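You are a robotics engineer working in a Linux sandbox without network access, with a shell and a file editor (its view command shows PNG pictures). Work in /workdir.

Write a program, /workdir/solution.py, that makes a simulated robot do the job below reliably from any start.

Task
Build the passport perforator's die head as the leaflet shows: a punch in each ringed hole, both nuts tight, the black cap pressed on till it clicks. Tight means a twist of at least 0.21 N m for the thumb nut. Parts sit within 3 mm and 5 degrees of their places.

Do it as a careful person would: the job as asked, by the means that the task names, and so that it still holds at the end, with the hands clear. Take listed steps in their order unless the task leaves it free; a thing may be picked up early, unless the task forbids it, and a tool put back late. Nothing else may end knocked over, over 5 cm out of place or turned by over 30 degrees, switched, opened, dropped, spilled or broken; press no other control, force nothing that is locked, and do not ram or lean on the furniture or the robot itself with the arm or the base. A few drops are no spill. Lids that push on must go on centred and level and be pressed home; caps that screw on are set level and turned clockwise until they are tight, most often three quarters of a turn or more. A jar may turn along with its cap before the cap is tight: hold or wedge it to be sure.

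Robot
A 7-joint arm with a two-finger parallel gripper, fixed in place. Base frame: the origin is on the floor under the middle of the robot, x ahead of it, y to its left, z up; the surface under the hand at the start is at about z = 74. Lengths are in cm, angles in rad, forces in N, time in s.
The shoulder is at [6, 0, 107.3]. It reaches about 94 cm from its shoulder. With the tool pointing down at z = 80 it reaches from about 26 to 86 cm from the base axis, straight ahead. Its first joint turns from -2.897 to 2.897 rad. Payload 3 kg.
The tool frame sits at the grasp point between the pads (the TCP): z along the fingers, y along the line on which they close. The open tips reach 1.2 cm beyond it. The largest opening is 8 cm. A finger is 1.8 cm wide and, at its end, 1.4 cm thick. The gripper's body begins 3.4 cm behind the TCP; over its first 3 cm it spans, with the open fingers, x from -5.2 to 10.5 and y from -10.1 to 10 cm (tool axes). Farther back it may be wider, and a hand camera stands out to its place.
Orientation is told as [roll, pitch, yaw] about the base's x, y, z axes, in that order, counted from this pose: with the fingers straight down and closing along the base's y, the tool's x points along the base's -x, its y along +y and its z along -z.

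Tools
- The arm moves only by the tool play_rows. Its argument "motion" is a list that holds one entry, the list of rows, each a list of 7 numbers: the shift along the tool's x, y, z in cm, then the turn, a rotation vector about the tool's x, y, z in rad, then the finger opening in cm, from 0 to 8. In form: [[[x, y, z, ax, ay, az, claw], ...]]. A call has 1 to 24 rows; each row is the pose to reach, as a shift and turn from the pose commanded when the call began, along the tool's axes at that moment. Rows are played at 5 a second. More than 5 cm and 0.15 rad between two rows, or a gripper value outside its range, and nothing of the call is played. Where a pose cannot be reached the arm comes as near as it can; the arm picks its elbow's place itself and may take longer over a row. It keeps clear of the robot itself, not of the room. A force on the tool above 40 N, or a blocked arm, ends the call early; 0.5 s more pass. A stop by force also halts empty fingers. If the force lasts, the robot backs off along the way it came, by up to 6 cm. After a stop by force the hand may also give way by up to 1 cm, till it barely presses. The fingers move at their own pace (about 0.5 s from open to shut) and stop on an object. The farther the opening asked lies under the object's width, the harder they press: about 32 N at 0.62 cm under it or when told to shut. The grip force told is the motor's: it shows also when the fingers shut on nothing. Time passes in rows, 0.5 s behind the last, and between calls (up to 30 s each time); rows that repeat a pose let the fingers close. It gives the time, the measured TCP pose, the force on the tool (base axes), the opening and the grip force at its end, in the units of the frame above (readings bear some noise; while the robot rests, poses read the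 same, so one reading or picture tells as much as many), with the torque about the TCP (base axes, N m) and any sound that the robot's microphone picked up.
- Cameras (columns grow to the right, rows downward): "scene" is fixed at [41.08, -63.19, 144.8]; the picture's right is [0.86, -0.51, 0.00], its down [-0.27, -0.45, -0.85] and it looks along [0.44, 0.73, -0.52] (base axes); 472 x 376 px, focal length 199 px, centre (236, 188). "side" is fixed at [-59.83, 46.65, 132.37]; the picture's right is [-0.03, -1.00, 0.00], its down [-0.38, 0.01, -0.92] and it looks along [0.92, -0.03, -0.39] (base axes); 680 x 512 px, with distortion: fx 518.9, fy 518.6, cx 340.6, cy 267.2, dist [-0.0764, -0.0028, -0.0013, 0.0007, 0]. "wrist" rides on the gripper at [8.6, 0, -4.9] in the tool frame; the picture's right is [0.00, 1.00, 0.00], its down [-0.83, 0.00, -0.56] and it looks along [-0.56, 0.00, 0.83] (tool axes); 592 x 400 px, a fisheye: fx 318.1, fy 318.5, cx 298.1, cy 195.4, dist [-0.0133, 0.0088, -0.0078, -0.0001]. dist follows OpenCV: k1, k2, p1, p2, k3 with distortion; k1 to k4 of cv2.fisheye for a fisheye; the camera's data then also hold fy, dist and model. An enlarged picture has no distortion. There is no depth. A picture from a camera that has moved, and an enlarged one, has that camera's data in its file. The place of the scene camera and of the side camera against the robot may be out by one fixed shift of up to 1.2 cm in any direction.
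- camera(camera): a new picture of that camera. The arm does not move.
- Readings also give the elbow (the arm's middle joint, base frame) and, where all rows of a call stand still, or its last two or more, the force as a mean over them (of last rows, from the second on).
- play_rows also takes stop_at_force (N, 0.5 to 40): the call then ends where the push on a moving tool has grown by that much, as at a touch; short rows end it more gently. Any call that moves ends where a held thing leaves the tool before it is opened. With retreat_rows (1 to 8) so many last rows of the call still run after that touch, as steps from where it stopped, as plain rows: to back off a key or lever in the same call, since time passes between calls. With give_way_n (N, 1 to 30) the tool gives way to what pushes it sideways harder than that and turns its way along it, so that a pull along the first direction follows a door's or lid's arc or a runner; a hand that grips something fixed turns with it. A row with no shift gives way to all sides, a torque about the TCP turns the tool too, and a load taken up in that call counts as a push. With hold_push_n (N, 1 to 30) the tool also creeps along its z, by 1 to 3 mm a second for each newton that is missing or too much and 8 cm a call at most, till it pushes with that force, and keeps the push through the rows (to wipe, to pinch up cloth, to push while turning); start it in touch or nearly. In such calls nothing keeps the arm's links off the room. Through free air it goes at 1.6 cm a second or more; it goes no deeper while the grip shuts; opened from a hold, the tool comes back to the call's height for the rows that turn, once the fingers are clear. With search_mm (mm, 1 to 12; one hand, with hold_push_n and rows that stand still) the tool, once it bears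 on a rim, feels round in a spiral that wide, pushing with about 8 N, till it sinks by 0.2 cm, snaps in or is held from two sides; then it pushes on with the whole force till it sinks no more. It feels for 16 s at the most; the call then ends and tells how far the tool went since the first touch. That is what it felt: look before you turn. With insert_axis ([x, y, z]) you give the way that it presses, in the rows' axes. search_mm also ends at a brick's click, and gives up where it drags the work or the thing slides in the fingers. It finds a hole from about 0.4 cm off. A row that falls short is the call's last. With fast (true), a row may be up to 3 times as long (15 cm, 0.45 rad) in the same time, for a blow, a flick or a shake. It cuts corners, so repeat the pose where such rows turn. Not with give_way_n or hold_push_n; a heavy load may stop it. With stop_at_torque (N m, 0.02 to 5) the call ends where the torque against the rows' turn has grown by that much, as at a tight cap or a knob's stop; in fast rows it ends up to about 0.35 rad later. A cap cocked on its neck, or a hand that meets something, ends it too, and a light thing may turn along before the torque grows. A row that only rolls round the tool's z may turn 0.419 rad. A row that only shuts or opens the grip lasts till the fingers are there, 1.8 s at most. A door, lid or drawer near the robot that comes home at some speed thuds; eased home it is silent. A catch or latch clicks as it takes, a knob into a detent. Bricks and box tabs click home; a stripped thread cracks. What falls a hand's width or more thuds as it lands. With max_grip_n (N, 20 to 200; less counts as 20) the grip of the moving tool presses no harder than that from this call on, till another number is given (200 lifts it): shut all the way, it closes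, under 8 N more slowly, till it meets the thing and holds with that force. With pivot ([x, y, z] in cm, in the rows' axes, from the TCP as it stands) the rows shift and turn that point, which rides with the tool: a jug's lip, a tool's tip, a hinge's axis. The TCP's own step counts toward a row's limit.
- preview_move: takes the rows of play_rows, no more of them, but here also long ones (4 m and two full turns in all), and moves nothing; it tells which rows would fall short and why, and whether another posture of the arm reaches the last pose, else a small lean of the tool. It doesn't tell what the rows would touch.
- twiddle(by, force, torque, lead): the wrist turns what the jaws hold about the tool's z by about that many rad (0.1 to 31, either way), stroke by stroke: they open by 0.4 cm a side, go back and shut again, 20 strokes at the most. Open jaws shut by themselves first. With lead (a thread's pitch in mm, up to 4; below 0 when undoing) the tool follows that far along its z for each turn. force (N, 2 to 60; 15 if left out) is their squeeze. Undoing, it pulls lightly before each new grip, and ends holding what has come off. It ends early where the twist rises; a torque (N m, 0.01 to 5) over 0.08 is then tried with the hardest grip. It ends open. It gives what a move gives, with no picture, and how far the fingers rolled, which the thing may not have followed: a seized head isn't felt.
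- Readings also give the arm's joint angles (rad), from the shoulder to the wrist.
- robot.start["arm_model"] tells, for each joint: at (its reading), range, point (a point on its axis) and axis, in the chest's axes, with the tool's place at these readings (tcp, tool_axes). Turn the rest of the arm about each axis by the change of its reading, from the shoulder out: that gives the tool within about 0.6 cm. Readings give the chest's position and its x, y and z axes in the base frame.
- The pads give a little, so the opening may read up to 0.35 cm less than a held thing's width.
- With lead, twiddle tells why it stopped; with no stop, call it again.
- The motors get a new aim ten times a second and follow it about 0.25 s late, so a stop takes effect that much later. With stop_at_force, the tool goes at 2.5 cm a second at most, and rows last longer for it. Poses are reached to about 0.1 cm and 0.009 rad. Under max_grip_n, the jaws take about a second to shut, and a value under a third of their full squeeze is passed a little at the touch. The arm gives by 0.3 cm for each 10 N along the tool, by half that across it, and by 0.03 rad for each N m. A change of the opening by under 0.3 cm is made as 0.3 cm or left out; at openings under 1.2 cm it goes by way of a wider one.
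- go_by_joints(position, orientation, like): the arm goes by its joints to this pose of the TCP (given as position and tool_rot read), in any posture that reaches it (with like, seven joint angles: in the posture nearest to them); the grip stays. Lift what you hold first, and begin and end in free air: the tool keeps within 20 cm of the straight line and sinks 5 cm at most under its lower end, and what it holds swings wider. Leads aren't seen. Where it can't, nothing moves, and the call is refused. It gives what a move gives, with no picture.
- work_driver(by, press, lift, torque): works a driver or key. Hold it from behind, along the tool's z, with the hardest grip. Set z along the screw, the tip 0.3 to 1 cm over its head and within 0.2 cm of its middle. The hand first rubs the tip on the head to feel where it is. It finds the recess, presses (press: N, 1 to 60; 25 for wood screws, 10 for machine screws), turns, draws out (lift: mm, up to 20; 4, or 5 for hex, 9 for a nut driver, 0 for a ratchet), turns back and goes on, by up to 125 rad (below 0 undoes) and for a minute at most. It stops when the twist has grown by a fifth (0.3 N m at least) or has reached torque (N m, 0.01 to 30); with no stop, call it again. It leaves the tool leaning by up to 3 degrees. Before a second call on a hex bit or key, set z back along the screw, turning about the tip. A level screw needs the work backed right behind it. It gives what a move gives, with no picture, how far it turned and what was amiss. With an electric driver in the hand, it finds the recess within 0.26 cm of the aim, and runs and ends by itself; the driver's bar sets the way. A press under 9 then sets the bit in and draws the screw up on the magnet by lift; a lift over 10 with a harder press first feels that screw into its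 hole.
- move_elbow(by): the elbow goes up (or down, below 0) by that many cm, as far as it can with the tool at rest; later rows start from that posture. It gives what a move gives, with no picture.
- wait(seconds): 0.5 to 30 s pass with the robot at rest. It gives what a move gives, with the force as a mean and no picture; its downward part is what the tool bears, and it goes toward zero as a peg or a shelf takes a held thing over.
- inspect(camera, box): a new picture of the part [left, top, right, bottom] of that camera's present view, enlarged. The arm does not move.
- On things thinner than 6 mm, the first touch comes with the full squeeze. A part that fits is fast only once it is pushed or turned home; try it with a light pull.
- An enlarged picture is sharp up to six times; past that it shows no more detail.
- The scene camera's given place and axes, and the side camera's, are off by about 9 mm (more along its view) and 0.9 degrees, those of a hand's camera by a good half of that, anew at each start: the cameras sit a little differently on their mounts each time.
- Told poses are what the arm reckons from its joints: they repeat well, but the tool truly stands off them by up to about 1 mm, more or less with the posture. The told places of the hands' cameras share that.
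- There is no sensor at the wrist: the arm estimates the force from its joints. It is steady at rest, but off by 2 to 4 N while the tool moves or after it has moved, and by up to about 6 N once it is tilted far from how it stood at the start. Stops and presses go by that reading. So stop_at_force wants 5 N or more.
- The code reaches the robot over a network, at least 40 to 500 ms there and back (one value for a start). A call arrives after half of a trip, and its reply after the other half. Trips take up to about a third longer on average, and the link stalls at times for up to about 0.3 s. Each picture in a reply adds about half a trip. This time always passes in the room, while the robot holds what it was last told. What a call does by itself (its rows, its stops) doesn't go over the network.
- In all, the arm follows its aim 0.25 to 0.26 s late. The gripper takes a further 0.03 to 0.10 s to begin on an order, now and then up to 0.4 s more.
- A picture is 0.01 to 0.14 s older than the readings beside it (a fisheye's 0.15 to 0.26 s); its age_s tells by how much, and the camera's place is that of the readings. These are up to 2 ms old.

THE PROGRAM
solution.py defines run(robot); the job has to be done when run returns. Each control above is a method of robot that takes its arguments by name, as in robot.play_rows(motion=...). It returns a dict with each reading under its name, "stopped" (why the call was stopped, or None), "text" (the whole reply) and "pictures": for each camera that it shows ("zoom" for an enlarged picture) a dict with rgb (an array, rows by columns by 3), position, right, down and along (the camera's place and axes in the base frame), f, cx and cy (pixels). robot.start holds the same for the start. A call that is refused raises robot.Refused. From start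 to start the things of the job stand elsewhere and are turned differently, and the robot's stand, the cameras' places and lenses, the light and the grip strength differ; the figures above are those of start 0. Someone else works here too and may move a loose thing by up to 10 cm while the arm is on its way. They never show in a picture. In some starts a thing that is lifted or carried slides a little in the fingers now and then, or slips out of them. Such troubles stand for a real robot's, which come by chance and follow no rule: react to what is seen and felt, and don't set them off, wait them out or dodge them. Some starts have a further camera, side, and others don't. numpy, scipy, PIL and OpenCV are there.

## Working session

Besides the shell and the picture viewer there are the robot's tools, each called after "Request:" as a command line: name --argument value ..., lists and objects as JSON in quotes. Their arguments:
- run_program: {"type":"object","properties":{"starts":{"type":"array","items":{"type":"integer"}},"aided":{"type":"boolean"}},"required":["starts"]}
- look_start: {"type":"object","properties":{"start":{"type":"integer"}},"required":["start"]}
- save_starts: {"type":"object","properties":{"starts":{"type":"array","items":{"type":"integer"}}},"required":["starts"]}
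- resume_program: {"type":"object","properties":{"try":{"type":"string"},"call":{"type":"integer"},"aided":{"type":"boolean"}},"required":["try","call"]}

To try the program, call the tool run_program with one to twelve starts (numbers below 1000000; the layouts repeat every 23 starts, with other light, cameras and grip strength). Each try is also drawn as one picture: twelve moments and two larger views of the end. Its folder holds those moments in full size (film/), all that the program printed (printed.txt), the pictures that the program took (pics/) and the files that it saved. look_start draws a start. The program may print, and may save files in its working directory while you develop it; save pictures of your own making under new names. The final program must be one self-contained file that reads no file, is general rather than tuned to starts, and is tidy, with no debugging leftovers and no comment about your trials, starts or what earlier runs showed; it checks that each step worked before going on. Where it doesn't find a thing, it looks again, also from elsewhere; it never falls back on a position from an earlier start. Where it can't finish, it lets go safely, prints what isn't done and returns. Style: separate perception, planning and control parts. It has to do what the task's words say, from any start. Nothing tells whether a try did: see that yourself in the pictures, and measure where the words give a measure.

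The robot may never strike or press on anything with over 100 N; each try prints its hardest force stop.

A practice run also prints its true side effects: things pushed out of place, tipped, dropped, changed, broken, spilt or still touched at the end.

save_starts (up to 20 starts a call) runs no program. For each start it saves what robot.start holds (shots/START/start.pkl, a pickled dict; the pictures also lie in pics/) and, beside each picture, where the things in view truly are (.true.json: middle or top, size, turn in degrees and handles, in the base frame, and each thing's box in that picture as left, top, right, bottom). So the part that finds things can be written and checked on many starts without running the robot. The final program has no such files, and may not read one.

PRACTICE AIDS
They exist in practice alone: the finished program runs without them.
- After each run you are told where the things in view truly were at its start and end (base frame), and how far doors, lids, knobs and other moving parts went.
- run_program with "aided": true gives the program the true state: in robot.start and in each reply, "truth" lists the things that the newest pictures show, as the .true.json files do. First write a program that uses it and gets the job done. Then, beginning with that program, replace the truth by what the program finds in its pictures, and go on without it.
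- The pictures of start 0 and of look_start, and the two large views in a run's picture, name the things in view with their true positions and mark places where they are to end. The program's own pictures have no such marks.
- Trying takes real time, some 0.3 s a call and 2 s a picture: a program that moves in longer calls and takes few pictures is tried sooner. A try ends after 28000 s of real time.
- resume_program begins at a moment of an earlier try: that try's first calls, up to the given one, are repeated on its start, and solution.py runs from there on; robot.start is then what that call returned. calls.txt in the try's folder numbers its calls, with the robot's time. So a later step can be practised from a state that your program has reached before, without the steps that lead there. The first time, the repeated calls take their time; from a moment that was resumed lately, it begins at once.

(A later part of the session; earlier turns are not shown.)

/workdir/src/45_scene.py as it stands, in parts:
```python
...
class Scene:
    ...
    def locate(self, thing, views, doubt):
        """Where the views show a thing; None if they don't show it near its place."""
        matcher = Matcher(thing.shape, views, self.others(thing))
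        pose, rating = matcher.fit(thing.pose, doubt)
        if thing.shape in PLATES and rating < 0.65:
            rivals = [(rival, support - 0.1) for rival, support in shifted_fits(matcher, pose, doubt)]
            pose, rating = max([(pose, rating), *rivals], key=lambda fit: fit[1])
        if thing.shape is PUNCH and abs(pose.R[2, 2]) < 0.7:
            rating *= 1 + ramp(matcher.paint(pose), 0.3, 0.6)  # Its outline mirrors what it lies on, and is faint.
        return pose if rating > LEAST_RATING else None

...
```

```bash
cd /workdir && cat src/70_job.py
```

```text
class Handler:
    """Looks round, travels, picks parts up and sets them down."""

    SURVEY_HEIGHT = TABLE + 30.5
    SURVEY_RINGS = ((42, 0.0, 0.25), (58, -1.5, 0.35), (68, -3.0, 0.45))
    SURVEY_STEP = 0.37

    def __init__(self, robot):
        self.arm = Arm(robot)
        self.eye = Eye(robot, self.arm)
        self.kinematics = Kinematics(robot.start)
        self.scene = Scene()
        self.middle_bearing = self.kinematics.bearing(self.arm.aim.p)
        self.failed_grasps, self.suspects, self.sweeps = [], [], 0

    def planner(self, *but):
        return Planner(self.kinematics, self.scene.others(*but), self.arm.aim)

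    def go(self, pose, claw=None):
        """Travels to a pose, clear of all things, and keeps the elbow up."""
        claw = self.arm.claw if claw is None else claw
        for _ in range(3):
            path = self.planner().route(pose, max(claw, self.arm.gap), self.arm.load)
            if path is None:
                raise Mishap("there is no free way")
            arrived = self.arm.play(path + [pose], claw)
            if self.arm.stopped:
                raise Mishap(f"the arm was stopped on its way ({self.arm.stopped})", self.arm.pose.p)
            self.lift_elbow(0.45 if arrived else 0.1)
            if arrived:
                return
        raise Mishap("the arm doesn't get there")

    def lift_elbow(self, slack):
        """Brings the arm back to its elbow-up posture, from high enough for the hand's dip on the way."""
        here = self.arm.aim
        joints = self.kinematics.solve(here)
        if joints is None or abs(joints - self.arm.joints).max() < slack:
            return
        lift = self.planner().headroom(self.arm.joints, joints, self.arm.gap, self.arm.load)
        if lift == 0:
            self.arm.swing(here, joints)
        elif lift and self.kinematics.solve(here.raised(lift)) is not None:
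            self.arm.move(here.raised(lift))
            self.arm.swing(here.raised(lift), joints)
            self.arm.move(here)

    def lookout(self, pose, points, shifts):
        """The pose, shifted as little as needed for the camera to see the points past the load."""
        planner, load = self.planner(), self.arm.load

        def cost(tool):
            room = planner.room(tool, self.arm.gap, load, 1.0)
            shown = Outlook(tool, self.arm.gap, self.eye.mount, load).shows(points).mean()
            return planner.strain(tool) + 0.05 * tool.distance(pose) - 3 * shown - 5 * room

        return min((pose.shifted(shift) for shift in shifts), key=cost)

    def ring_views(self, ring, bearings):
        """Views from high up along an arc round the shoulder, from the nearer end on."""
        radius, spin, pitch = ring
        here = self.kinematics.bearing(self.arm.aim.p)
        views = []
        for bearing in sorted((b for b in bearings if abs(b) < 2.5), reverse=here > np.mean(bearings)):
            pose = self.kinematics.from_polar(radius, bearing, self.SURVEY_HEIGHT, spin, pitch)
            if self.arm.swing(pose, self.kinematics.solve(pose)):
                views.append(self.eye.view())
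        return views

    def stagger(self):
        """The share of a step by which a sweep is shifted, so that each looks from other places."""
        self.sweeps += 1
        return 0.38 * (self.sweeps - 1) % 1

    def rise_to_sweep(self):
        """Goes up to the height of the sweeps, clear of the things that are known."""
        if self.scene.things:
            here = self.kinematics.bearing(self.arm.aim.p)
            self.go(self.kinematics.from_polar(50, here, self.SURVEY_HEIGHT, -1.0, 0.3), 8.0)

    def first_sweep(self):
        """Finds which way the things lie, with a wider sweep if few show; gives the bearings swept and the views."""
        first = self.middle_bearing + self.SURVEY_STEP * self.stagger()
        swept, views = np.zeros(0), []
        for steps in ((-2, -1, 0, 1, 2), (-3, 3), (-4, 4)):
            bearings = first + self.SURVEY_STEP * np.array(steps)
            swept, views = np.r_[swept, bearings], views + self.ring_views(self.SURVEY_RINGS[0], bearings)
            spots = [spot for spot in calibrate(self.eye.mount, views)
                     if abs(spot[2] - TABLE - 12) < 16 and 35 < np.hypot(*spot[:2]) < 100]
            if len(spots) > 15:
                self.middle_bearing = np.percentile([self.kinematics.bearing(spot) for spot in spots], (5, 95)).mean()
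                break
        return swept, views

    def survey(self):
        """Looks over the whole table and finds the things on it."""
        self.rise_to_sweep()
        swept, views = self.first_sweep()
        bearings = self.middle_bearing + self.SURVEY_STEP * np.arange(-2.5, 3)
        further = [b for b in bearings if abs(swept - b).min() > 0.6 * self.SURVEY_STEP]
        views += self.ring_views(self.SURVEY_RINGS[0], further) if further else []
        for ring in self.SURVEY_RINGS[1:]:
            views += self.ring_views(ring, bearings)
        corners = np.array([self.kinematics.from_polar(radius, self.middle_bearing + bearing, 0, 0).p[:2]
                            for radius in (24, 100) for bearing in np.linspace(-1.3, 1.3, 9)])
        self.scene.survey(views, corners.min(0), corners.max(0))
        found = [self.kinematics.bearing(thing.middle) for thing in self.scene.things]
        if found:
            self.middle_bearing = (min(found) + max(found)) / 2

    def look_round(self, place, radius=16.0, closely=False):
        """Looks at a place from several sides and brings the scene up to date there."""
        centre = np.array([*place[:2], TABLE + 1])
        views = []
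        for pose in self.planner().viewpoints(centre, 1.7 * radius, 8.0):
            if self.arm.load:
                pose = self.lookout(pose, centre + circle(radius / 2, 0)[0], [*circle(12, 0, count=8)[0], 0 * UP])
            self.go(pose, None if self.arm.load else 8.0)
            views.append(self.eye.view())
            if closely:
                views.append(self.eye.close_up(place, 4.5))
        if views:
            self.scene.revise(views, centre, radius)

    def look_at_stack(self):
        self.look_round(self.scene.stack()[0].pose.p, 12.0)

    def follow_hint(self):
        """Looks closely at a place where a missing part may have shown, if there is one."""
        hinted = [shape for shape in self.scene.parts_missing() if shape in self.scene.hints]
        if hinted:
            self.look_round(self.scene.hints.pop(hinted[0]), 12.0, closely=True)

    def search_table(self):
        """Looks over the whole table for what is missing, each time from other places."""
        bearings = self.middle_bearing + self.SURVEY_STEP * (np.arange(-3, 3) + self.stagger())
        self.rise_to_sweep()
        views = [view for ring in self.SURVEY_RINGS for view in self.ring_views(ring, bearings)]
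        self.scene.revise(views, self.kinematics.from_polar(45, self.middle_bearing, TABLE, 0).p, 55)

    def check_place(self, target):
        """Makes sure by a view from here that the target, and the things round it, are still in their places."""
        views = [self.eye.view()]
        neighbours = [thing for thing in self.scene.near(target.middle, 14)
                      if thing not in (target, *self.suspects) and self.scene.in_sight(thing, views)]
        gone = [thing for thing in neighbours if not self.scene.still_there(thing, views)]
        self.suspects += gone
        if target.shape.round and not self.scene.in_sight(target, views, 0.4):
            views += self.side_views(target)
        elif target.shape.round and target.pose.tilt > 0.05:
            views.append(self.eye.close_up(target.middle, 3.5))
        if not self.scene.track(target, views, usual_doubt(target.shape, target.pose) / 2):
            self.scene.forget(target)
            raise Mishap(f"the {target.shape.name} isn't in its place", target.middle)
        if gone:
            raise Mishap(f"things have moved round the {target.shape.name}", target.middle)

    def side_views(self, thing):
        """Close views of a thing that is hidden from here, from where it shows; the hand then comes back."""
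        here, others, views = self.arm.aim, self.scene.others(thing), []
        for pose in self.planner().viewpoints(thing.middle, 22, self.arm.gap):
            if Sighting(Outlook(pose, self.arm.gap, self.eye.mount), thing.shape, thing.pose, others).share > 0.4:
                self.go(pose)
                views.append(self.eye.close_up(thing.middle, 3.5))
        self.go(here)
        return views

    def pick(self, thing, use_cost, cramped=False):
        """Takes a thing up; False if there is no way to grasp it."""
        seen_from = None
        for _ in range(4):
            grasp, _ = self.planner(thing).grasp(thing, use_cost, self.failed_grasps, cramped)
            if grasp is None:
                return False
            hover = grasp.tool.raised(HOVER)
            if seen_from and seen_from.distance(hover) < 2.5 and seen_from.angle(hover) < 0.6:
                break
            self.failed_grasps.append(grasp.tool)
            self.go(hover, grasp.width + FINGER_ROOM)
            self.failed_grasps.pop()
            self.check_place(thing)
            seen_from = hover
        self.failed_grasps.append(grasp.tool)
        self.take(thing, grasp)
        self.failed_grasps.pop()
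        self.arm.move(hover)
        return True

    def take(self, thing, grasp):
        """Comes down round a thing from just above, shuts the fingers on it and draws it gently free."""
        hover = grasp.tool.raised(HOVER)
        self.arm.move(hover, grasp.width + FINGER_ROOM)
        if not self.arm.descend(grasp.tool.raised(-0.05 * (grasp.width == PLATE_WIDTH)), 0.5):
            self.scene.forget(thing)
            raise Mishap(f"the fingers didn't get down round the {thing.shape.name}", thing.middle)
        self.arm.set_fingers(0.0)
        if not grasp.fits(self.arm.gap):
            self.scene.forget(thing)
            raise Mishap(f"the fingers didn't shut on the {thing.shape.name}", thing.middle)
        self.arm.load = Load(thing, self.arm.pose.inverse() @ thing.pose, min(grasp.width, self.arm.gap + 0.4))
        self.scene.take(thing)
        if self.arm.feel(grasp.tool.raised(SHANK), 0.5, 20) > 1.0:
            self.release(HOVER * UP)
            raise Mishap(f"the {thing.shape.name} is stuck", thing.middle)

    def drag_free(self, plate):
        """Drags a plate toward where it can be grasped, if there is a way, and looks where it is then."""
        planner = self.planner(plate)
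        way = planner.dragging(plate, self.scene.table) or planner.hauling(plate)
        if way is None:
            raise Mishap(f"the {plate.shape.name} can't be grasped", plate.middle)
        tool, shift = way
        self.go(tool.raised(HOVER), 0.0)
        self.arm.feel(tool.raised(-1.0), 0.25)
        self.arm.wipe(shift, 14)
        self.arm.move(self.arm.aim.raised(HOVER))
        self.look_round(plate.middle + shift)

    def track_load(self, views):
        """Finds from views how the load sits in the fingers; False if it doesn't show there."""
        load, tool = self.arm.load, self.arm.pose
        square = squeezed(load.grip, load.thing.shape)
        guesses = [(square, (0.12, 0.03, 0.12, 0.01, 0.04, 0.01)), (load.grip, (0.12, 0.05, 0.12, 0.03, 0.04, 0.01)),
                   (square, (0.4, 0.04, 0.4, 0.03, 0.2, 0.03))]
        if load.thing.shape is NUT:
            guesses.append((turned_over(square, NUT), guesses[0][1]))
        views = [view.but(carried=[]) for view in views]
        matcher = Matcher(load.thing.shape, views, self.scene.things, tool.R, tool.R @ (0.4 * UP - square.p))
        fits = [matcher.fit(tool @ grip, doubt, either_way=load.thing.shape.round) for grip, doubt in guesses]
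        pose, rating = matcher.best([pose for pose, _ in fits])
        if rating > LEAST_RATING:
            load.grip = tool.inverse() @ pose
        return rating > LEAST_RATING

    def release(self, retreat):
        """Lets go of the load where it is and shifts the hand away."""
        load, self.arm.load = self.arm.load, None
        load.thing.pose = self.arm.pose @ load.grip
        self.scene.put(load.thing)
        self.arm.set_fingers(load.width + FINGER_ROOM)
        self.arm.move(self.arm.aim.shifted(retreat))

    def free_spots(self, thing, near):
        """A choice of spots for a part; more for a plate, since the way it points matters."""
        spots = self.planner(thing).free_spots(thing.shape, self.scene.table, near)
        return list(itertools.islice(spots, 0, 35 if thing.shape.round else 84, 7))

    def stowing_cost(self, thing):
        """A function that rates a load of this thing by how upright it can be set down."""
        planner, spots = self.planner(thing), self.free_spots(thing, thing.middle)[:1 if thing.shape.round else 8]
        return lambda load: next((3 * tilt for tilt, *_ in planner.stowings(load, spots)), np.inf)

    def set_aside(self, use_cost=None):
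        """Puts the load on a free spot of the table, if it can be so that a grasp for its use is then possible."""
        load, planner = self.arm.load, self.planner()
        if not load.upside_down:
            self.track_load([self.eye.view()])
        ways = list(itertools.islice(planner.stowings(load, self.free_spots(load.thing, self.arm.pose.p)), 12))
        if not ways:
            raise Mishap(f"there is no free spot for the {load.thing.shape.name}")
        handy = (way for way in ways if use_cost and planner.grasp(Thing(load.thing.shape, way[2]), use_cost)[0])
        _, placing, rest = next(handy, ways[0])
        tool = (placing.goal @ load.grip.inverse()).raised(placing.drop)
        self.go(tool.raised(HOVER))
        self.arm.descend(tool, 0.3)
        self.release(load.retreat(tool))
        load.thing.pose = rest
        if load.upside_down:
            self.scene.forget(load.thing)
            self.look_round(rest.p)

    def let_go(self):
        """Sets the load on a free spot or, failing that, on whatever is under it."""
        try:
            self.set_aside()
        except Mishap:
            if self.arm.load and not self.arm.lost_load():
                height = hand_height(self.arm.pose, self.arm.gap, self.arm.load)
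                self.arm.descend(self.arm.aim.raised(0.1 - height))
                self.release(HOVER * UP)

    def get_clear(self):
        """Lets go of what isn't a load, and lifts the hand out from between the things."""
        if self.arm.lost_load():
            self.arm.load, self.scene.held = None, []
        if not self.arm.load and self.arm.claw == 0:
            self.arm.set_fingers(min(8.0, self.arm.gap + FINGER_ROOM))
        low = hand_height(self.arm.pose, self.arm.gap, self.arm.load)
        self.arm.play(straight(self.arm.aim, self.arm.aim.raised(np.clip(POST_TOP + 1.5 - low, 0.5, 10))))

    def recover(self, place):
        """Gets the hand clear after a mishap, and looks ever more widely for what has changed."""
        place = self.arm.pose.p if self.arm.lost_load() else place
        self.get_clear()
        if not self.scene.stack():
            return
        if place is not None:
            self.look_round(place)
        for look in (self.follow_hint, self.look_at_stack, self.follow_hint, self.search_table, self.follow_hint):
            if self.scene.parts_missing() and not self.arm.load:
                look()


class Job:
    """Builds the die head step by step."""

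    PITCH = 0.125
    NUT_GRIP = 30
    TRIES = 8

    def __init__(self, robot):
        self.hand = Handler(robot)
        self.arm, self.eye, self.scene = self.hand.arm, self.hand.eye, self.hand.scene
        self.refused = robot.Refused

    def steps(self):
        """The leaflet's steps in their order: what is done, and how."""
        seats = [(f"seat a {seat.shape.name}", partial(self.fill, seat)) for seat in SEATS]
        nuts = [(f"{verb} a thumb nut", partial(action, seat))
                for verb, action in (("run down", self.run_down), ("tighten", self.tighten))
                for seat in SEATS if seat.shape is NUT]
        return [("find the parts", self.find_parts), *seats[:-1], *nuts, seats[-1],
                ("press the cap home", self.press_cap)]

    def run(self):
        steps = self.steps()
        try:
            while steps:
                self.persist(steps[0][1])
                steps.pop(0)
        except Exception as trouble:
            left = ", ".join(f"{name} ({count}x)" for name, count in Counter(name for name, _ in steps).items())
            print(f"Stopped: {trouble}. Not done: {left}.")
        else:
            print("The die head is built.")
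        self.stand_clear()

    def persist(self, step):
        """Tries a step till it works, with a recovery after each mishap."""
        trouble = None
        for _ in range(self.TRIES):
            try:
                if trouble:
                    self.hand.recover(trouble.place)
                return step()
            except Mishap as mishap:
                trouble = mishap
        raise trouble

    def stand_clear(self):
        """Puts down what the hand still holds and lifts it away."""
        try:
            self.hand.get_clear()
            if self.arm.load:
                self.hand.let_go()
            self.arm.move(self.arm.aim.raised(np.clip(TABLE + 22 - self.arm.aim.p[2], 0, 12)))
        except (Mishap, self.refused) as trouble:
            print(f"The hand isn't clear: {trouble}.")

    def find_parts(self):
        """Surveys the table; a few parts may stay unseen for now, but not before they were looked for again."""
        self.hand.survey()
        if not self.scene.all(SHOE) or len(self.scene.parts_missing()) > (3 if self.hand.sweeps > 1 else 0):
            raise Mishap("the parts aren't in sight")

    def base(self, shape):
        return next(thing for thing in self.scene.stack() if thing.shape is shape)

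    def placing(self, seat, planner, load, turns=36):
        return planner.placing(load, alike(seat.pose(self.base(seat.base)), seat.shape, turns), seat.entry, seat.drop)

    def seat_cost(self, seat, planner):
        """A function that rates a load for the seat."""
        return lambda load: self.placing(seat, planner, load, 12)[1]

    def fetch(self, seat):
        """Takes up a part for the seat, first one that has landed on the stack; False if it was only got free."""
        parts = sorted(self.scene.loose(seat.shape), key=lambda part: -self.hand.kinematics.polar(part.pose)[0])
        if not parts:
            raise Mishap(f"no loose {seat.shape.name} is in sight")
        strays = [part for part in parts if part.middle[2] > TABLE + 2.5]
        if self.pick_any(strays, seat):
            return True
        if any(map(self.make_room, strays)):
            return False
        if self.pick_any([part for part in parts if part not in strays], seat):
            return True
        if seat.shape.round:
            raise Mishap(f"the {seat.shape.name} can't be grasped", parts[0].middle)
        self.hand.drag_free(parts[0])
        return False

    def make_room(self, stray):
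        """Sets aside the seated punch that is nearest to a stray part; False if there is none to take."""
        def gap(punch):
            return np.linalg.norm(stray.cloud() - punch.pose(UP * PUNCH.height), axis=1).min()

        for punch in sorted((part for part in self.scene.top() if part.shape is PUNCH), key=gap):
            if gap(punch) < 3.0 and self.hand.pick(punch, self.hand.stowing_cost(punch)):
                self.hand.set_aside()
                return True
        return False

    def pick_any(self, parts, seat):
        """Takes up one of the parts, with a grasp that suits the seat or else to set it down more handily."""
        return (any(self.hand.pick(part, self.seat_cost(seat, self.hand.planner(part))) for part in parts)
                or any(self.hand.pick(part, self.hand.stowing_cost(part), cramped=True) for part in parts))

    def fill(self, last):
        """Sees to it that a seat, and each seat before it, has its part; gives that of the last."""
        seats = SEATS[:SEATS.index(last) + 1]
        for _ in range(16):
            parts = {seat: self.scene.occupant(seat) for seat in SEATS if seat in seats or seat.shape is last.shape}
            empty = [seat for seat in seats if parts[seat] is None]
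            if not empty:
                return parts[last]
            if self.arm.load and self.arm.load.thing.shape is not empty[0].shape:
                self.hand.set_aside()
            if self.arm.load or self.fetch(empty[0]):
                self.deliver(empty[0])
        raise Mishap(f"no grasp of the {last.shape.name} suits its seat")

    def deliver(self, seat):
        """Puts the load on the seat or, if it can't go there as it is held, sets it down for a better grasp."""
        part, placing = self.arm.load.thing, self.arm.load.misses < 2 and self.sight(seat)
        if placing:
            self.insert(seat, placing)
            self.confirm(seat, part)
        else:
            self.hand.set_aside(self.seat_cost(seat, self.hand.planner()))

    def sight(self, seat):
        """Brings the load over the seat and measures both; gives the placing, or None if the grasp doesn't suit."""
        load, base = self.arm.load, self.base(seat.base)
        for _ in range(3):
            placing, _ = self.placing(seat, self.hand.planner(), load)
            if placing is None:
                return None
            hover = (placing.goal @ load.grip.inverse()).raised(seat.entry + 1.6)
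            self.hand.go(hover if seat.shape.round else self.plate_lookout(hover))
            on_base = base.pose.inverse() @ placing.goal
            views = [self.eye.view()]
            if seat.shape.round:
                views.append(self.eye.close_up(seat.pose(base).p + (seat.entry + 1.6) * UP, 3.2))
            if not self.hand.track_load(views):
                load.misses += 1
                raise Mishap(f"the {seat.shape.name} doesn't show in the fingers")
            if not self.scene.track_stack(views, base):
                raise Mishap("the stack isn't in its place", base.middle)
            if not self.scene.check_top(views):
                self.hand.set_aside()
                raise Mishap("a part has left its seat", base.middle)
            placing, _ = self.hand.planner().placing(load, [base.pose @ on_base], seat.entry, seat.drop)
            if placing and (placing.goal @ load.grip.inverse()).angle(hover) < 0.15:
                return placing
        return None

    def plate_lookout(self, hover):
        """A pose near the hover from which the plate hides neither the posts nor the parts it is to lie on."""
        shoe = self.base(SHOE).pose
        posts = [shoe(circle(0.7, z, x)[0]) for x in POSTS for z in (POST_TOP - 1, POST_TOP)]
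        below = [part.middle + circle(0.7, 1.0)[0] for part in self.scene.top()]
        shifts = [side * reach * shoe.R[:, 1] for side in (-1, 1) for reach in (4.5, 6, 7.5, 9, 10.5)]
        return self.hand.lookout(hover, np.vstack(posts + below), shifts)

    def insert(self, seat, placing):
        """Lowers the load into the seat and lets go; a plate first comes to rest there, if the fingers reach."""
        tool = placing.goal @ self.arm.load.grip.inverse()
        lowest = tool.p[2] + (placing.drop or (0.05 if seat.shape.round else -0.12))
        self.arm.move(tool.raised(seat.entry + 1.6))
        self.arm.line_up(tool.raised(seat.entry + 0.3))
        for reach in (0.18, 0.18, 0.35, 0):
            self.arm.feel(Pose((*self.arm.aim.p[:2], lowest), self.arm.aim.R), 0.25)
            if self.arm.pose.p[2] - tool.p[2] - placing.drop < 0.3:
                if seat.shape is BACKING_PLATE:
                    self.arm.wiggle(0.15)  # One end may hang on the shoulder that the posts have just over this seat.
                return self.hand.release(max(4.0, seat.entry - placing.drop) * UP)
            if reach:
                self.arm.wiggle(reach)
        self.arm.load.misses += 1
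        raise Mishap(f"the {seat.shape.name} doesn't go home")

    def confirm(self, seat, part):
        """Checks by a view that the part has come to rest in its seat."""
        base = self.base(seat.base)
        part.pose = min(alike(seat.pose(base), part.shape), key=part.pose.angle)
        self.scene.seated.append(part)
        views = [self.eye.view()]
        self.scene.track_stack(views)
        pose = self.scene.locate(part, views, (0.04, 0.04, 0.3, 0.01, 0.01, 0.005))
        if pose is None or pose.distance(part.pose) > 0.35 or not seat.holds(Thing(part.shape, pose), base):
            self.scene.seated.remove(part)
            raise Mishap(f"the {part.shape.name} isn't in its seat", base.middle)
        if not self.scene.check_top(views):
            raise Mishap("a part has left its seat", base.middle)

    def over_nut(self, nut, spin, rise=0.0):
        return Pose(nut.pose.p + (1.55 + rise) * UP, hand_axes(self.hand.kinematics.bearing(nut.pose.p) - spin))

    def gauge(self, nut):
        """Looks at a nut from above it; tells how far it has yet to go down."""
        self.hand.go(self.over_nut(nut, self.hand.kinematics.spin(self.arm.aim), 4.0), 3.8)
        views = [self.eye.view(), self.eye.close_up(nut.middle, 3.0)]
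        plate = self.base(BACKING_PLATE)
        if not self.scene.track_stack(views) or not self.scene.track(nut, views, (0.02, 0.02, 0.25, 0, 0, 0)):
            raise Mishap("the thumb nut doesn't show on its post", nut.middle)
        return plate.pose.inverse()(nut.pose.p)[2] - 0.6

    def strokes(self, nut, angle):
        """Turns a nut clockwise by the angle, stroke by stroke, following it down."""
        kinematics = self.hand.kinematics
        offset = self.arm.joints[6] - kinematics.spin(self.arm.pose)
        low, high = kinematics.low[6] - offset + 0.25, kinematics.high[6] - offset - 0.25
        count = int(angle / (high - low)) + 1
        stroke = angle / count
        low = np.clip(kinematics.spin(self.arm.aim), low, high - stroke)
        self.hand.go(self.over_nut(nut, low, 3.0), 3.8)
        if not self.arm.descend(self.over_nut(nut, low)):
            raise Mishap("the fingers didn't get down round the thumb nut")
        spins = np.linspace(low, low + stroke, int(stroke / 0.4) + 2)
        for number in range(count):
            if number:
                self.arm.play([self.over_nut(nut, spin) for spin in spins[::-1]], 3.8)
            sink = (spins - low) * self.PITCH / (2 * np.pi)
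            path = [self.over_nut(nut, spin, -depth) for spin, depth in zip(spins, sink)]
            if not self.arm.play(path, 0.0, max_grip_n=self.NUT_GRIP):
                raise Mishap(f"turning the thumb nut was stopped ({self.arm.stopped})")
            nut.pose = nut.pose.raised(-sink[-1])
        self.arm.set_fingers(3.8)

    def run_down(self, seat):
        """Screws a nut down to just over the plate, so that neither nut tips the plate."""
        nut = self.fill(seat)
        for _ in range(3):
            height = self.gauge(nut)
            if height < 0.22:
                return
            self.strokes(nut, (height - 0.08) / self.PITCH * 2 * np.pi)
        raise Mishap("the thumb nut doesn't run down")

    def tighten(self, seat):
        """Turns a nut till the twist has risen, then once more with the full grip."""
        nut = self.fill(seat)
        self.gauge(nut)
        if not self.arm.descend(self.over_nut(nut, self.hand.kinematics.spin(self.arm.aim))):
            raise Mishap("the fingers didn't get down round the thumb nut")
        for _ in range(2):
            self.arm.twiddle(by=12.0, lead=10 * self.PITCH, torque=0.26)
            if self.arm.stopped:
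                break
        self.gauge(nut)
        self.strokes(nut, 2.0)
        if self.gauge(nut) > 0.25:
            raise Mishap("the thumb nut isn't down on the plate")

    def press_cap(self):
        """Presses on the cap with the shut fingers, ever harder till it clicks."""
        cap = self.fill(SEATS[-1])
        spin = self.hand.kinematics.spin(self.arm.aim)
        top = Pose(cap.pose.p + (CAP.height + 1.2) * UP, hand_axes(self.hand.kinematics.bearing(cap.pose.p) - spin))
        self.hand.go(top.raised(2.5), 0.0)
        self.arm.sounds.clear()
        for force in (20, 28, 36):
            self.arm.move(top.raised(0.5))
            self.arm.feel(top.raised(-1.6), 0.1, force)
            if self.arm.sounds:
                break
        self.arm.move(top.raised(4.0))
        if not self.arm.sounds:
            raise Mishap("the cap doesn't click")


def run(robot):
    Job(robot).run()
```

```bash
cd /workdir && export OMP_NUM_THREADS=1 OPENBLAS_NUM_THREADS=1 && sed -i 's/if thing.shape in PLATES and rating < 0.65:/if thing.shape in PLATES and 0.2 < rating < 0.65:/' src/45_scene.py && dev/build.sh dev && echo '{"flips":[[2,3]],"stop":14}' > dev/cfg.json && timeout 500 python tmp/f6.py 040_start101 040_start10 043_start7 2>&1 | cut -c1-260 | tail -20
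```

```text
2681 lines
040_start101 same 1 2s b349(0.57)->[-0.  -0.  -0.9] err [-0.076  0.022  0.07 ] b359(0.57)->[ 0.   0.  -0.9] err [-0.078  0.049  0.031] b369(0.56)->[ 0.   0.  -0.9] err [-0.057  0.031  0.025] b379(0.58)->[ 0.  -0.  -0.9] err [-0.053  0.066  0.057] b389(0.57)->[
040_start100 same 5 42s
040_start101 same 1 2s b349(0.57)->[-0.  -0.  -0.9] err [-0.076  0.022  0.07 ] b359(0.57)->[ 0.   0.  -0.9] err [-0.078  0.049  0.031] b369(0.56)->[ 0.   0.  -0.9] err [-0.057  0.031  0.025] b379(0.58)->[ 0.  -0.  -0.9] err [-0.053  0.066  0.057] b389(0.57)->[
040_start102 same 0 0s
040_start103 same 0 0s
040_start104 same 0 0s
043_start70 same 0 0s
043_start71 same 0 0s
043_start72 same 0 0s
043_start73 same 0 0s
043_start74 same 0 0s
043_start75 same 0 0s b285(0.58)->[-0.  -0.  -0.9] err None b300(0.50)->[-0.   0.  -0.9] err None
043_start76 same 1 0s
043_start77 same 0 0s
043_start78 same 0 0s
043_start79 same 0 0s
```

```bash
cd /workdir && cat dev/wrap.py | head -220
```

```text
# ---------------- dev wrapper (not part of the final program) ----------------
import sys as _sys, time as _time, traceback as _tb, pickle as _pk, json as _js, os as _os
_sys.path.insert(0,'/workdir/dev')
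import rec as _rec
np.set_printoptions(precision=2,suppress=True,linewidth=250)
cv2.setNumThreads(1)
_C=_js.load(open('/workdir/dev/cfg.json')); _C={**_C,**_C.get(_os.getcwd().split('start')[-1],{})}; _rng=np.random.default_rng(abs(hash(_os.getcwd()))%2**31)
_T=open('trace.txt','w'); _S={'r':None,'t':0,'depth':0,'fits':open('fits.pkl','wb'),'states':open('states.pkl','wb'),'drop':None,'prints':0,'drops':0}
_N={'stack':'die shoe','punch':'die punch','spring':'urethane spring','cap':'strike cap','plate rest':'die plate rest'}
_SH={s.name:s for s in (SHOE,BLOCK,REST,LEAFLET,*PLATES,SPRING,NUT,CAP,PUNCH)}
def _f(x):
    if isinstance(x,Pose): return '%s/%s'%(x.p,np.array(hand_angles(x.R)) if x.R[2,2]<-.3 else turn_vector(x.R))
    if isinstance(x,Thing): return '%s@%s'%(x.shape.name,x.pose.p)+('T%.2f'%x.pose.tilt if x.pose.tilt>.05 else '')
    if isinstance(x,Seat): return '%s%s'%(x.shape.name,np.array(x.place))
    if isinstance(x,Placing): return 'drop %.2f %s'%(x.drop,_f(x.goal))
    if isinstance(x,Grasp): return 'w%.1f %s'%(x.width,_f(x.tool))
    if isinstance(x,float): return '%.2f'%x
    if isinstance(x,list): return '%dv'%len(x) if x and isinstance(x[0],View) else ''
    if callable(x): return '.'
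    return str(x)[:60]
def _log(*a): print('%4d %6.1f'%(_S['r'].n,_S['r'].time),' '*_S['depth'],*a,file=_T,flush=True)
def _wrap(cls,name,pre=True,post=None):
    f=getattr(cls,name)
    def g(self,*a,**k):
        if pre: _log('>',name,*map(_f,a))
        _S['depth']+=1
        try: r=f(self,*a,**k)
        except Mishap as e:
            if not getattr(e,'seen',0): e.seen=1; _log('MISHAP',*e.args)
            raise
        finally: _S['depth']-=1
        if post: post(self,r,*a,**k)
        return r
    setattr(cls,name,g)
def _truth(shape,pose):
    mid=pose(UP*(4.5 if shape.height>8 else shape.height/2))
    c=[mid-x['centre'] for x in (_S['r'].truth or []) if x['name']==_N.get(shape.name,shape.name)]
    return min(c,key=np.linalg.norm) if c else ''
_fit=Matcher.fit
def _fit2(self,pose,doubt,**k):
    p,r=_fit(self,pose,doubt,**k); f=_sys._getframe(1); caller=f.f_code.co_name
    if caller=='<listcomp>': caller=f.f_back.f_code.co_name
    if caller in('locate','still_there','track_stack','track_load'):
        _log({'still_there':'chk','track_load':'load'}.get(caller,'fit'),self.shape.name,'%.2f'%r,'d',p.p-pose.p,turn_vector(p.R@pose.R.T),'err',_truth(self.shape,p))
        _pk.dump(dict(n=_S['r'].n,caller=caller,shape=self.shape.name,views=[v.n for v in self.views],prior=(pose.p,pose.R),pose=(p.p,p.R),doubt=doubt,axes=self.axes,rating=r,others=[(t.shape.name,t.pose.p,t.pose.R) for t in self.others],mount=(self.views[0].mount.pose.p,self.views[0].mount.pose.R,self.views[0].mount.balance)),_S['fits']); _S['fits'].flush()
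    return p,r
Matcher.fit=_fit2
_vi=View.__init__
def _vi2(self,*a): _vi(self,*a); self.n=_S['r'].n
View.__init__=_vi2
def _tt(t): return (t.shape.name,t.pose.p,t.pose.R)
def _dump(kind,**k):
    j=_S['job']; sc=j.scene; m=j.eye.mount; L=j.arm.load
    _pk.dump(dict(k,kind=kind,n=_S['r'].n,things=[_tt(t) for t in sc.things],seated=[sc.things.index(t) for t in sc.seated],table=sc.table and dict(vars(sc.table)),mount=(m.pose.p,m.pose.R,m.balance),
        load=L and (_tt(L.thing),L.grip.p,L.grip.R,L.width),claw=j.arm.claw,aim=(j.arm.aim.p,j.arm.aim.R),middle=j.hand.middle_bearing,step=_S.get('step',0)),_S['states']); _S['states'].flush()
_rv=Scene.revise
def _rv2(self,views,centre,radius):
    _dump('revise',views=[v.n for v in views],centre=centre,radius=radius); old=list(self.things); _rv(self,views,centre,radius)
    _log('revised: gone',*[_f(t) for t in old if t not in self.things],'| new',*['%s err %s'%(_f(t),_truth(t.shape,t.pose)) for t in self.things if t not in old],'| missing',[s.name for s in self.missing()])
    for s in self.parts_missing(): _log('   truth',[(x['centre'],x['tilt']) for x in (_S['r'].truth or []) if x['name']==_N.get(s.name,s.name) and not any(np.linalg.norm(t.middle-x['centre'])<.6 for t in self.all(s))])
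Scene.revise=_rv2
def _scene(self,r,*a,**k): _log('scene',len(self.things),'missing',[s.name for s in self.missing()],*[_f(t) for t in self.things])
def _arm_drop(s,r,thing,*a,**k):
    if r and _rng.random()<_C.get('drop',{}).get(thing.shape.name,0) and _S['drops']<_C.get('most',99) and _S.get('last')!=_S['step']: _S['drop']=_rng.uniform(*_C.get('range',(0,1.2)))
_play=Arm.play
def _play2(self,path,claw=None,**k):
    if _S['drop'] is not None and self.load and _sys._getframe(1).f_code.co_name=='go':
        u,_S['drop']=_S['drop'],None; _S['drops']+=1; _S['last']=_S['step']; n=min(len(path)-1,int(u*len(path))); a=max(0,n-12)
        if a: _play(self,path[:a])
        P=(path+[path[-1]]*4)[a:n+3]; steps=[self.aim.inverse()@p for p in P]
        self.read(self.robot.play_rows(motion=[[np.r_[s.p,turn_vector(s.R),0 if i<n-a else self.load.width+1.2].tolist() for i,s in enumerate(steps)]])); self.aim=self.pose
        _log('DROP',self.load.thing.shape.name,'u %.2f'%u,_f(path[n])); self.read(self.robot.play_rows(motion=[[[0]*7]])); raise Mishap('dropped on purpose')
    return _play(self,path,claw,**k)
Arm.play=_play2
for _n in('fill','run_down','tighten','press_cap','confirm','insert','strokes','make_room'): _wrap(Job,_n)
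_wrap(Scene,'check_top',pre=False,post=lambda s,r,*a:r or _log('EMPTY SEAT'))
_wrap(Job,'sight',post=lambda s,r,*a:_log('=',_f(r),'grip',_f(s.arm.load.grip)))
_wrap(Job,'gauge',pre=False,post=lambda s,r,*a:_log('gauge %.2f'%r))
_wrap(Job,'fetch',pre=False); _wrap(Handler,'pick',post=_arm_drop)
for _n in('take','drag_free','set_aside','recover','look_round','release','search_table','follow_hint'): _wrap(Handler,_n)
_wrap(Handler,'go',pre=False,post=lambda s,r,*a:_log('went',_f(s.arm.pose),'e',s.arm.pose.p-a[0].p,'q',np.array(s.arm.joints)[[2,3,4,6]]))
_wrap(Scene,'survey',pre=False,post=_scene); _wrap(Scene,'find_stack')
_wrap(Arm,'feel',pre=False,post=lambda s,r,*a:_log('feel e',s.pose.p-a[0].p,(s.stopped or '')[:50]))
_wrap(Arm,'line_up',pre=False,post=lambda s,r,*a:_log('lined',s.pose.p-a[0].p,turn_vector(s.pose.R@a[0].R.T)*10))
_wrap(Arm,'swing',pre=False,post=lambda s,r,*a:_log('swung') if _S['r'].n>45 else 0)
_wrap(Scene,'move_stack',pre=False,post=lambda s,r,*a:_log('stack',a[0].shape.name,a[1].p,'%.3f'%a[1].yaw,'err',_truth(a[0].shape,a[1])))
_wrap(Arm,'wipe',post=lambda s,r,*a:_log('wiped',_f(s.pose),s.stopped)); _wrap(Arm,'wiggle'); _wrap(Arm,'set_fingers',pre=False,post=lambda s,r,*a:_log('fingers',a[0],s.gap))
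_wrap(Arm,'twiddle',pre=False,post=lambda s,r,*a,**k:_log('twiddle',s.stopped))
_rc=Handler.recover
def _rc2(self,place): _dump('recover',place=place); _S['drop']=None; return _rc(self,place)
Handler.recover=_rc2
_ps=Job.persist
def _steal(j):
    sc=j.scene; things,seated=list(sc.things),list(sc.seated); p=sc.top(); p=p[_rng.integers(len(p))]; keep=p.pose
    try:
        if j.hand.pick(p,lambda L:0):
            to=j.base(HOLDER).pose((_rng.uniform(-4,4),_rng.uniform(-1,1),0))-keep.p; _S['drop']=None
            j.arm.move(j.arm.aim.shifted((to[0],to[1],-1.6))); j.arm.load=None; j.arm.set_fingers(3.0); j.arm.move(j.arm.aim.raised(5)); _log('DROP stolen punch')
    except Mishap: j.arm.load=None; j.arm.set_fingers(3.0); j.arm.move(j.arm.aim.raised(5)); _log('DROP stolen punch slipped')
    p.pose=keep; sc.things,sc.seated,sc.held=things,seated,[]
def _plant(j,mode):
    global release_tilts
    h,A,sc=j.hand,j.arm,j.scene; keep=release_tilts; shape={'nut':NUT,'cap':CAP}.get(mode,PUNCH)
    try:
        if mode.startswith('far'):
            shape=PLATES[int(mode[3])]; p=sc.loose(shape)[0]; K=h.kinematics; P=h.planner(p); tk=cKDTree(P.points[:2].T); spots=[]
            for b in h.middle_bearing+np.arange(-1.2,1.2,.03):
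                at=lambda r:Pose.level(*K.from_polar(r,b,0,0).p[:2],TABLE,b+np.pi/2+float(mode[4:] or 0))
                o=np.vstack([at(r)(shape.bounds.grown(2).surface(1.5)) for r in (68,76,82,90)])
                if sc.table.inset(o)>0: spots.append((tk.query(o[:,:2])[0].min(),b,at(76)))
            room,b,spot=max(spots,key=lambda s:s[0]); _log('far spot',room,_f(spot)); h.free_spots=lambda *a:[spot]
            try:
                if not h.pick(p,h.stowing_cost(p)): return
                h.set_aside()
            finally: del h.free_spots
            out=turn(b*UP)[:,0]; t=Pose(spot.p-2.0*out+shape.solids[0].high[2]*UP,hand_axes(b+np.pi,.8))@Pose((.9,0,-1.2))
            h.go(t.raised(6),0); A.feel(t.raised(-1),.25); A.wipe(out*14.3,14); A.move(A.aim.raised(6)); _log('DROP far'); h.recover(spot.p+13*out); h.recover(spot.p)
        elif mode=='corridor':
            if not any(h.pick(p,lambda L:0) for p in sc.loose(PUNCH) if p.pose.tilt<.1): return
            Lf=sc.all(LEAFLET)[0]; F=Pose.level(*Lf.pose.p,Lf.pose.yaw); x=np.clip(F.inverse()(sc.stack()[0].pose.p)[0]+_rng.uniform(-12,12),-19,19); P=h.planner(); at=F((x,-_rng.uniform(2.5,4.5),0))
            c=[Pose(at+z*UP,hand_axes(F.yaw+y,p)) for z in np.arange(4,14.) for p in(0,.2,-.2) for y in np.arange(4)*np.pi/2]
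            t=next(t for t in c if P.descent_cost(t,2.5,6)<3 and P.room(t,2.5,A.load)>.4); h.go(t.raised(6)); A.descend(t); A.play([A.aim],2.6); A.load=None; sc.held=[]; A.move(t.raised(6)); _log('DROP corridor',F.inverse()(t.p)); h.recover(at)
        else:
            for tilt in RESTING_TILTS[shape]:
                p=max(sc.loose(shape),key=lambda t:t.pose.tilt); release_tilts=lambda s:[(tilt,0,tilt)]
                if h.pick(p,h.stowing_cost(p)): h.set_aside(); h.look_round(p.middle,10)
            _log('DROP planted',mode,[_f(p) for p in sc.loose(shape) if p.pose.tilt>1])
    except Mishap as m: release_tilts=keep; h.recover(m.place)
    release_tilts=keep
def _flip(j,shape):
    "really turns an upright plate over by telling the planner that it lies turned over"
    h,A,sc=j.hand,j.arm,j.scene
    for k in range(4):
        try:
            p=sc.loose(shape)[0]; h.look_round(p.middle,10); p=sc.loose(shape)[0]
            if p.pose.tilt>2: return
            keep=p.pose; p.pose=turned_over(keep,shape); h.check_place=lambda t:None; h.track_load=lambda v:True
            try:
                ok=h.pick(p,h.stowing_cost(p))
                if ok: h.set_aside()
            finally: del h.check_place,h.track_load
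            if ok: _log('DROP flipped',shape.name); return
            p.pose=keep
            if h.pick(p,h.stowing_cost(p)): h.set_aside()
        except Mishap as m: h.recover(m.place)
def _flips(j,shape,count):
    h,sc=j.hand,j.scene; seat=next(s for s in SEATS if s.shape is shape)
    for k in range(count):
        _flip(j,shape)
        if k==count-1: return
        def right():
            while sc.loose(shape)[0].pose.tilt>2:
                p=sc.loose(shape)[0]
                if h.pick(p,h.stowing_cost(p),True): h.set_aside(); _log('DROP righted',[_f(t) for t in sc.loose(shape)])
                else: h.drag_free(p)
        _ps(j,right)
def _cycles(j,count):
    import re
    A=j.arm; res={}; keep=ROUND_GRIPS[BACKING_PLATE]; rel=j.hand.release; seat=SEATS[12]; mode=[None]
    def release(rise):
        if mode[0] and A.load.thing.shape is BACKING_PLATE and A.aim.p[2]>TABLE+7:
            if mode[0]=='rest': A.play([A.aim.raised(z) for z in (-.08,-.16,-.16)])
            w=A.load.width; A.play([A.aim],w+1); s=A.stopped; res.setdefault(mode[0]+('' if (w>3)==(mode[0]=='flat') else '?'),[]).append(int(re.search(r'at (\d+) N',s)[1]) if s else 0); _log('RELEASED',mode[0],s)
        rel(rise)
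    j.hand.release=release
    for k in range(count):
        kind=('flat','shank','rest')[k%3]; mode[0]=None; ROUND_GRIPS[BACKING_PLATE]=keep; P=j.base(BACKING_PLATE)
        try:
            if j.hand.pick(P,j.hand.stowing_cost(P)): j.hand.set_aside()
        except Mishap as m: j.hand.recover(m.place)
        if kind=='flat': ROUND_GRIPS.pop(BACKING_PLATE)
        mode[0]=kind
        try: _ps(j,partial(j.fill,seat))
        except Mishap: break
    for k,v in res.items(): print(k,v)
def _ps2(self,step):
    if _C.get('flips') and _S.get('step',0)==1:
        for k,n in _C['flips']: _flips(self,PLATES[k],n)
    if _C.get('cycles') and _S.get('step',0)==14: _cycles(self,_C['cycles']); raise Mishap('dev stop')
    if _S.get('step',0)>=_C.get('stop',99): raise Mishap('dev stop')
    if _S.get('step',0) in _C.get('steal',()): _steal(self)
    if str(_S.get('step',0)) in _C.get('plant',{}): _plant(self,_C['plant'][str(_S.get('step',0))])
    _dump('step')
    try: _ps(self,step)
    except Mishap: raise
    except Exception: print(_tb.format_exc()[-900:]); raise
    _S['step']=_S.get('step',0)+1
Job.persist=_ps2
def _restore(j,st):
    sc=j.scene; T=lambda n,p,R:Thing(_SH[n],Pose(p,R)); sc.things=[T(*t) for t in st['things']]; sc.seated=[sc.things[i] for i in st['seated']]
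    sc.table=TableTop.__new__(TableTop); vars(sc.table).update(st['table']); m=j.eye.mount; m.pose=Pose(*st['mount'][:2]); m.balance=st['mount'][2]
    j.arm.claw=st['claw']; j.arm.aim=Pose(*st['aim']); j.hand.middle_bearing=st['middle']; _S['step']=st['step']; rest=j.steps()[st['step']:]; j.steps=lambda:rest
    if st['load']: t,p,R,w=st['load']; j.arm.load=Load(T(*t),Pose(p,R),w); sc.held=[j.arm.load.thing]
    if st['kind']=='recover': j.hand.recover(st['place'])
def run(robot):
    _S['r']=r=_rec.Rec(robot); t=_time.time(); c=_time.process_time()
    try:
        st=None
        if _C.get('resume'):
            d='/workdir/runs/'+_C['resume']; st=[s for s in _rec.load(d,'states.pkl') if s['n']==_C['call'] and s['kind']!='revise'][0]
            r.start={**_pk.load(open(d+'/log.pkl','rb'))[2],**{k:v for k,v in r.start.items() if k!='arm_model'}}
        _S['job']=j=Job(r)
        if st: _restore(j,st)
        j.run()
    except Exception: print(_tb.format_exc()[-900:])
    print('calls %d sim %.0f real %.0f cpu %.0f drops %d'%(r.n,r.time,_time.time()-t,_time.process_time()-c,_S['drops']),'MB',__import__('resource').getrusage(0).ru_maxrss//1024)
```

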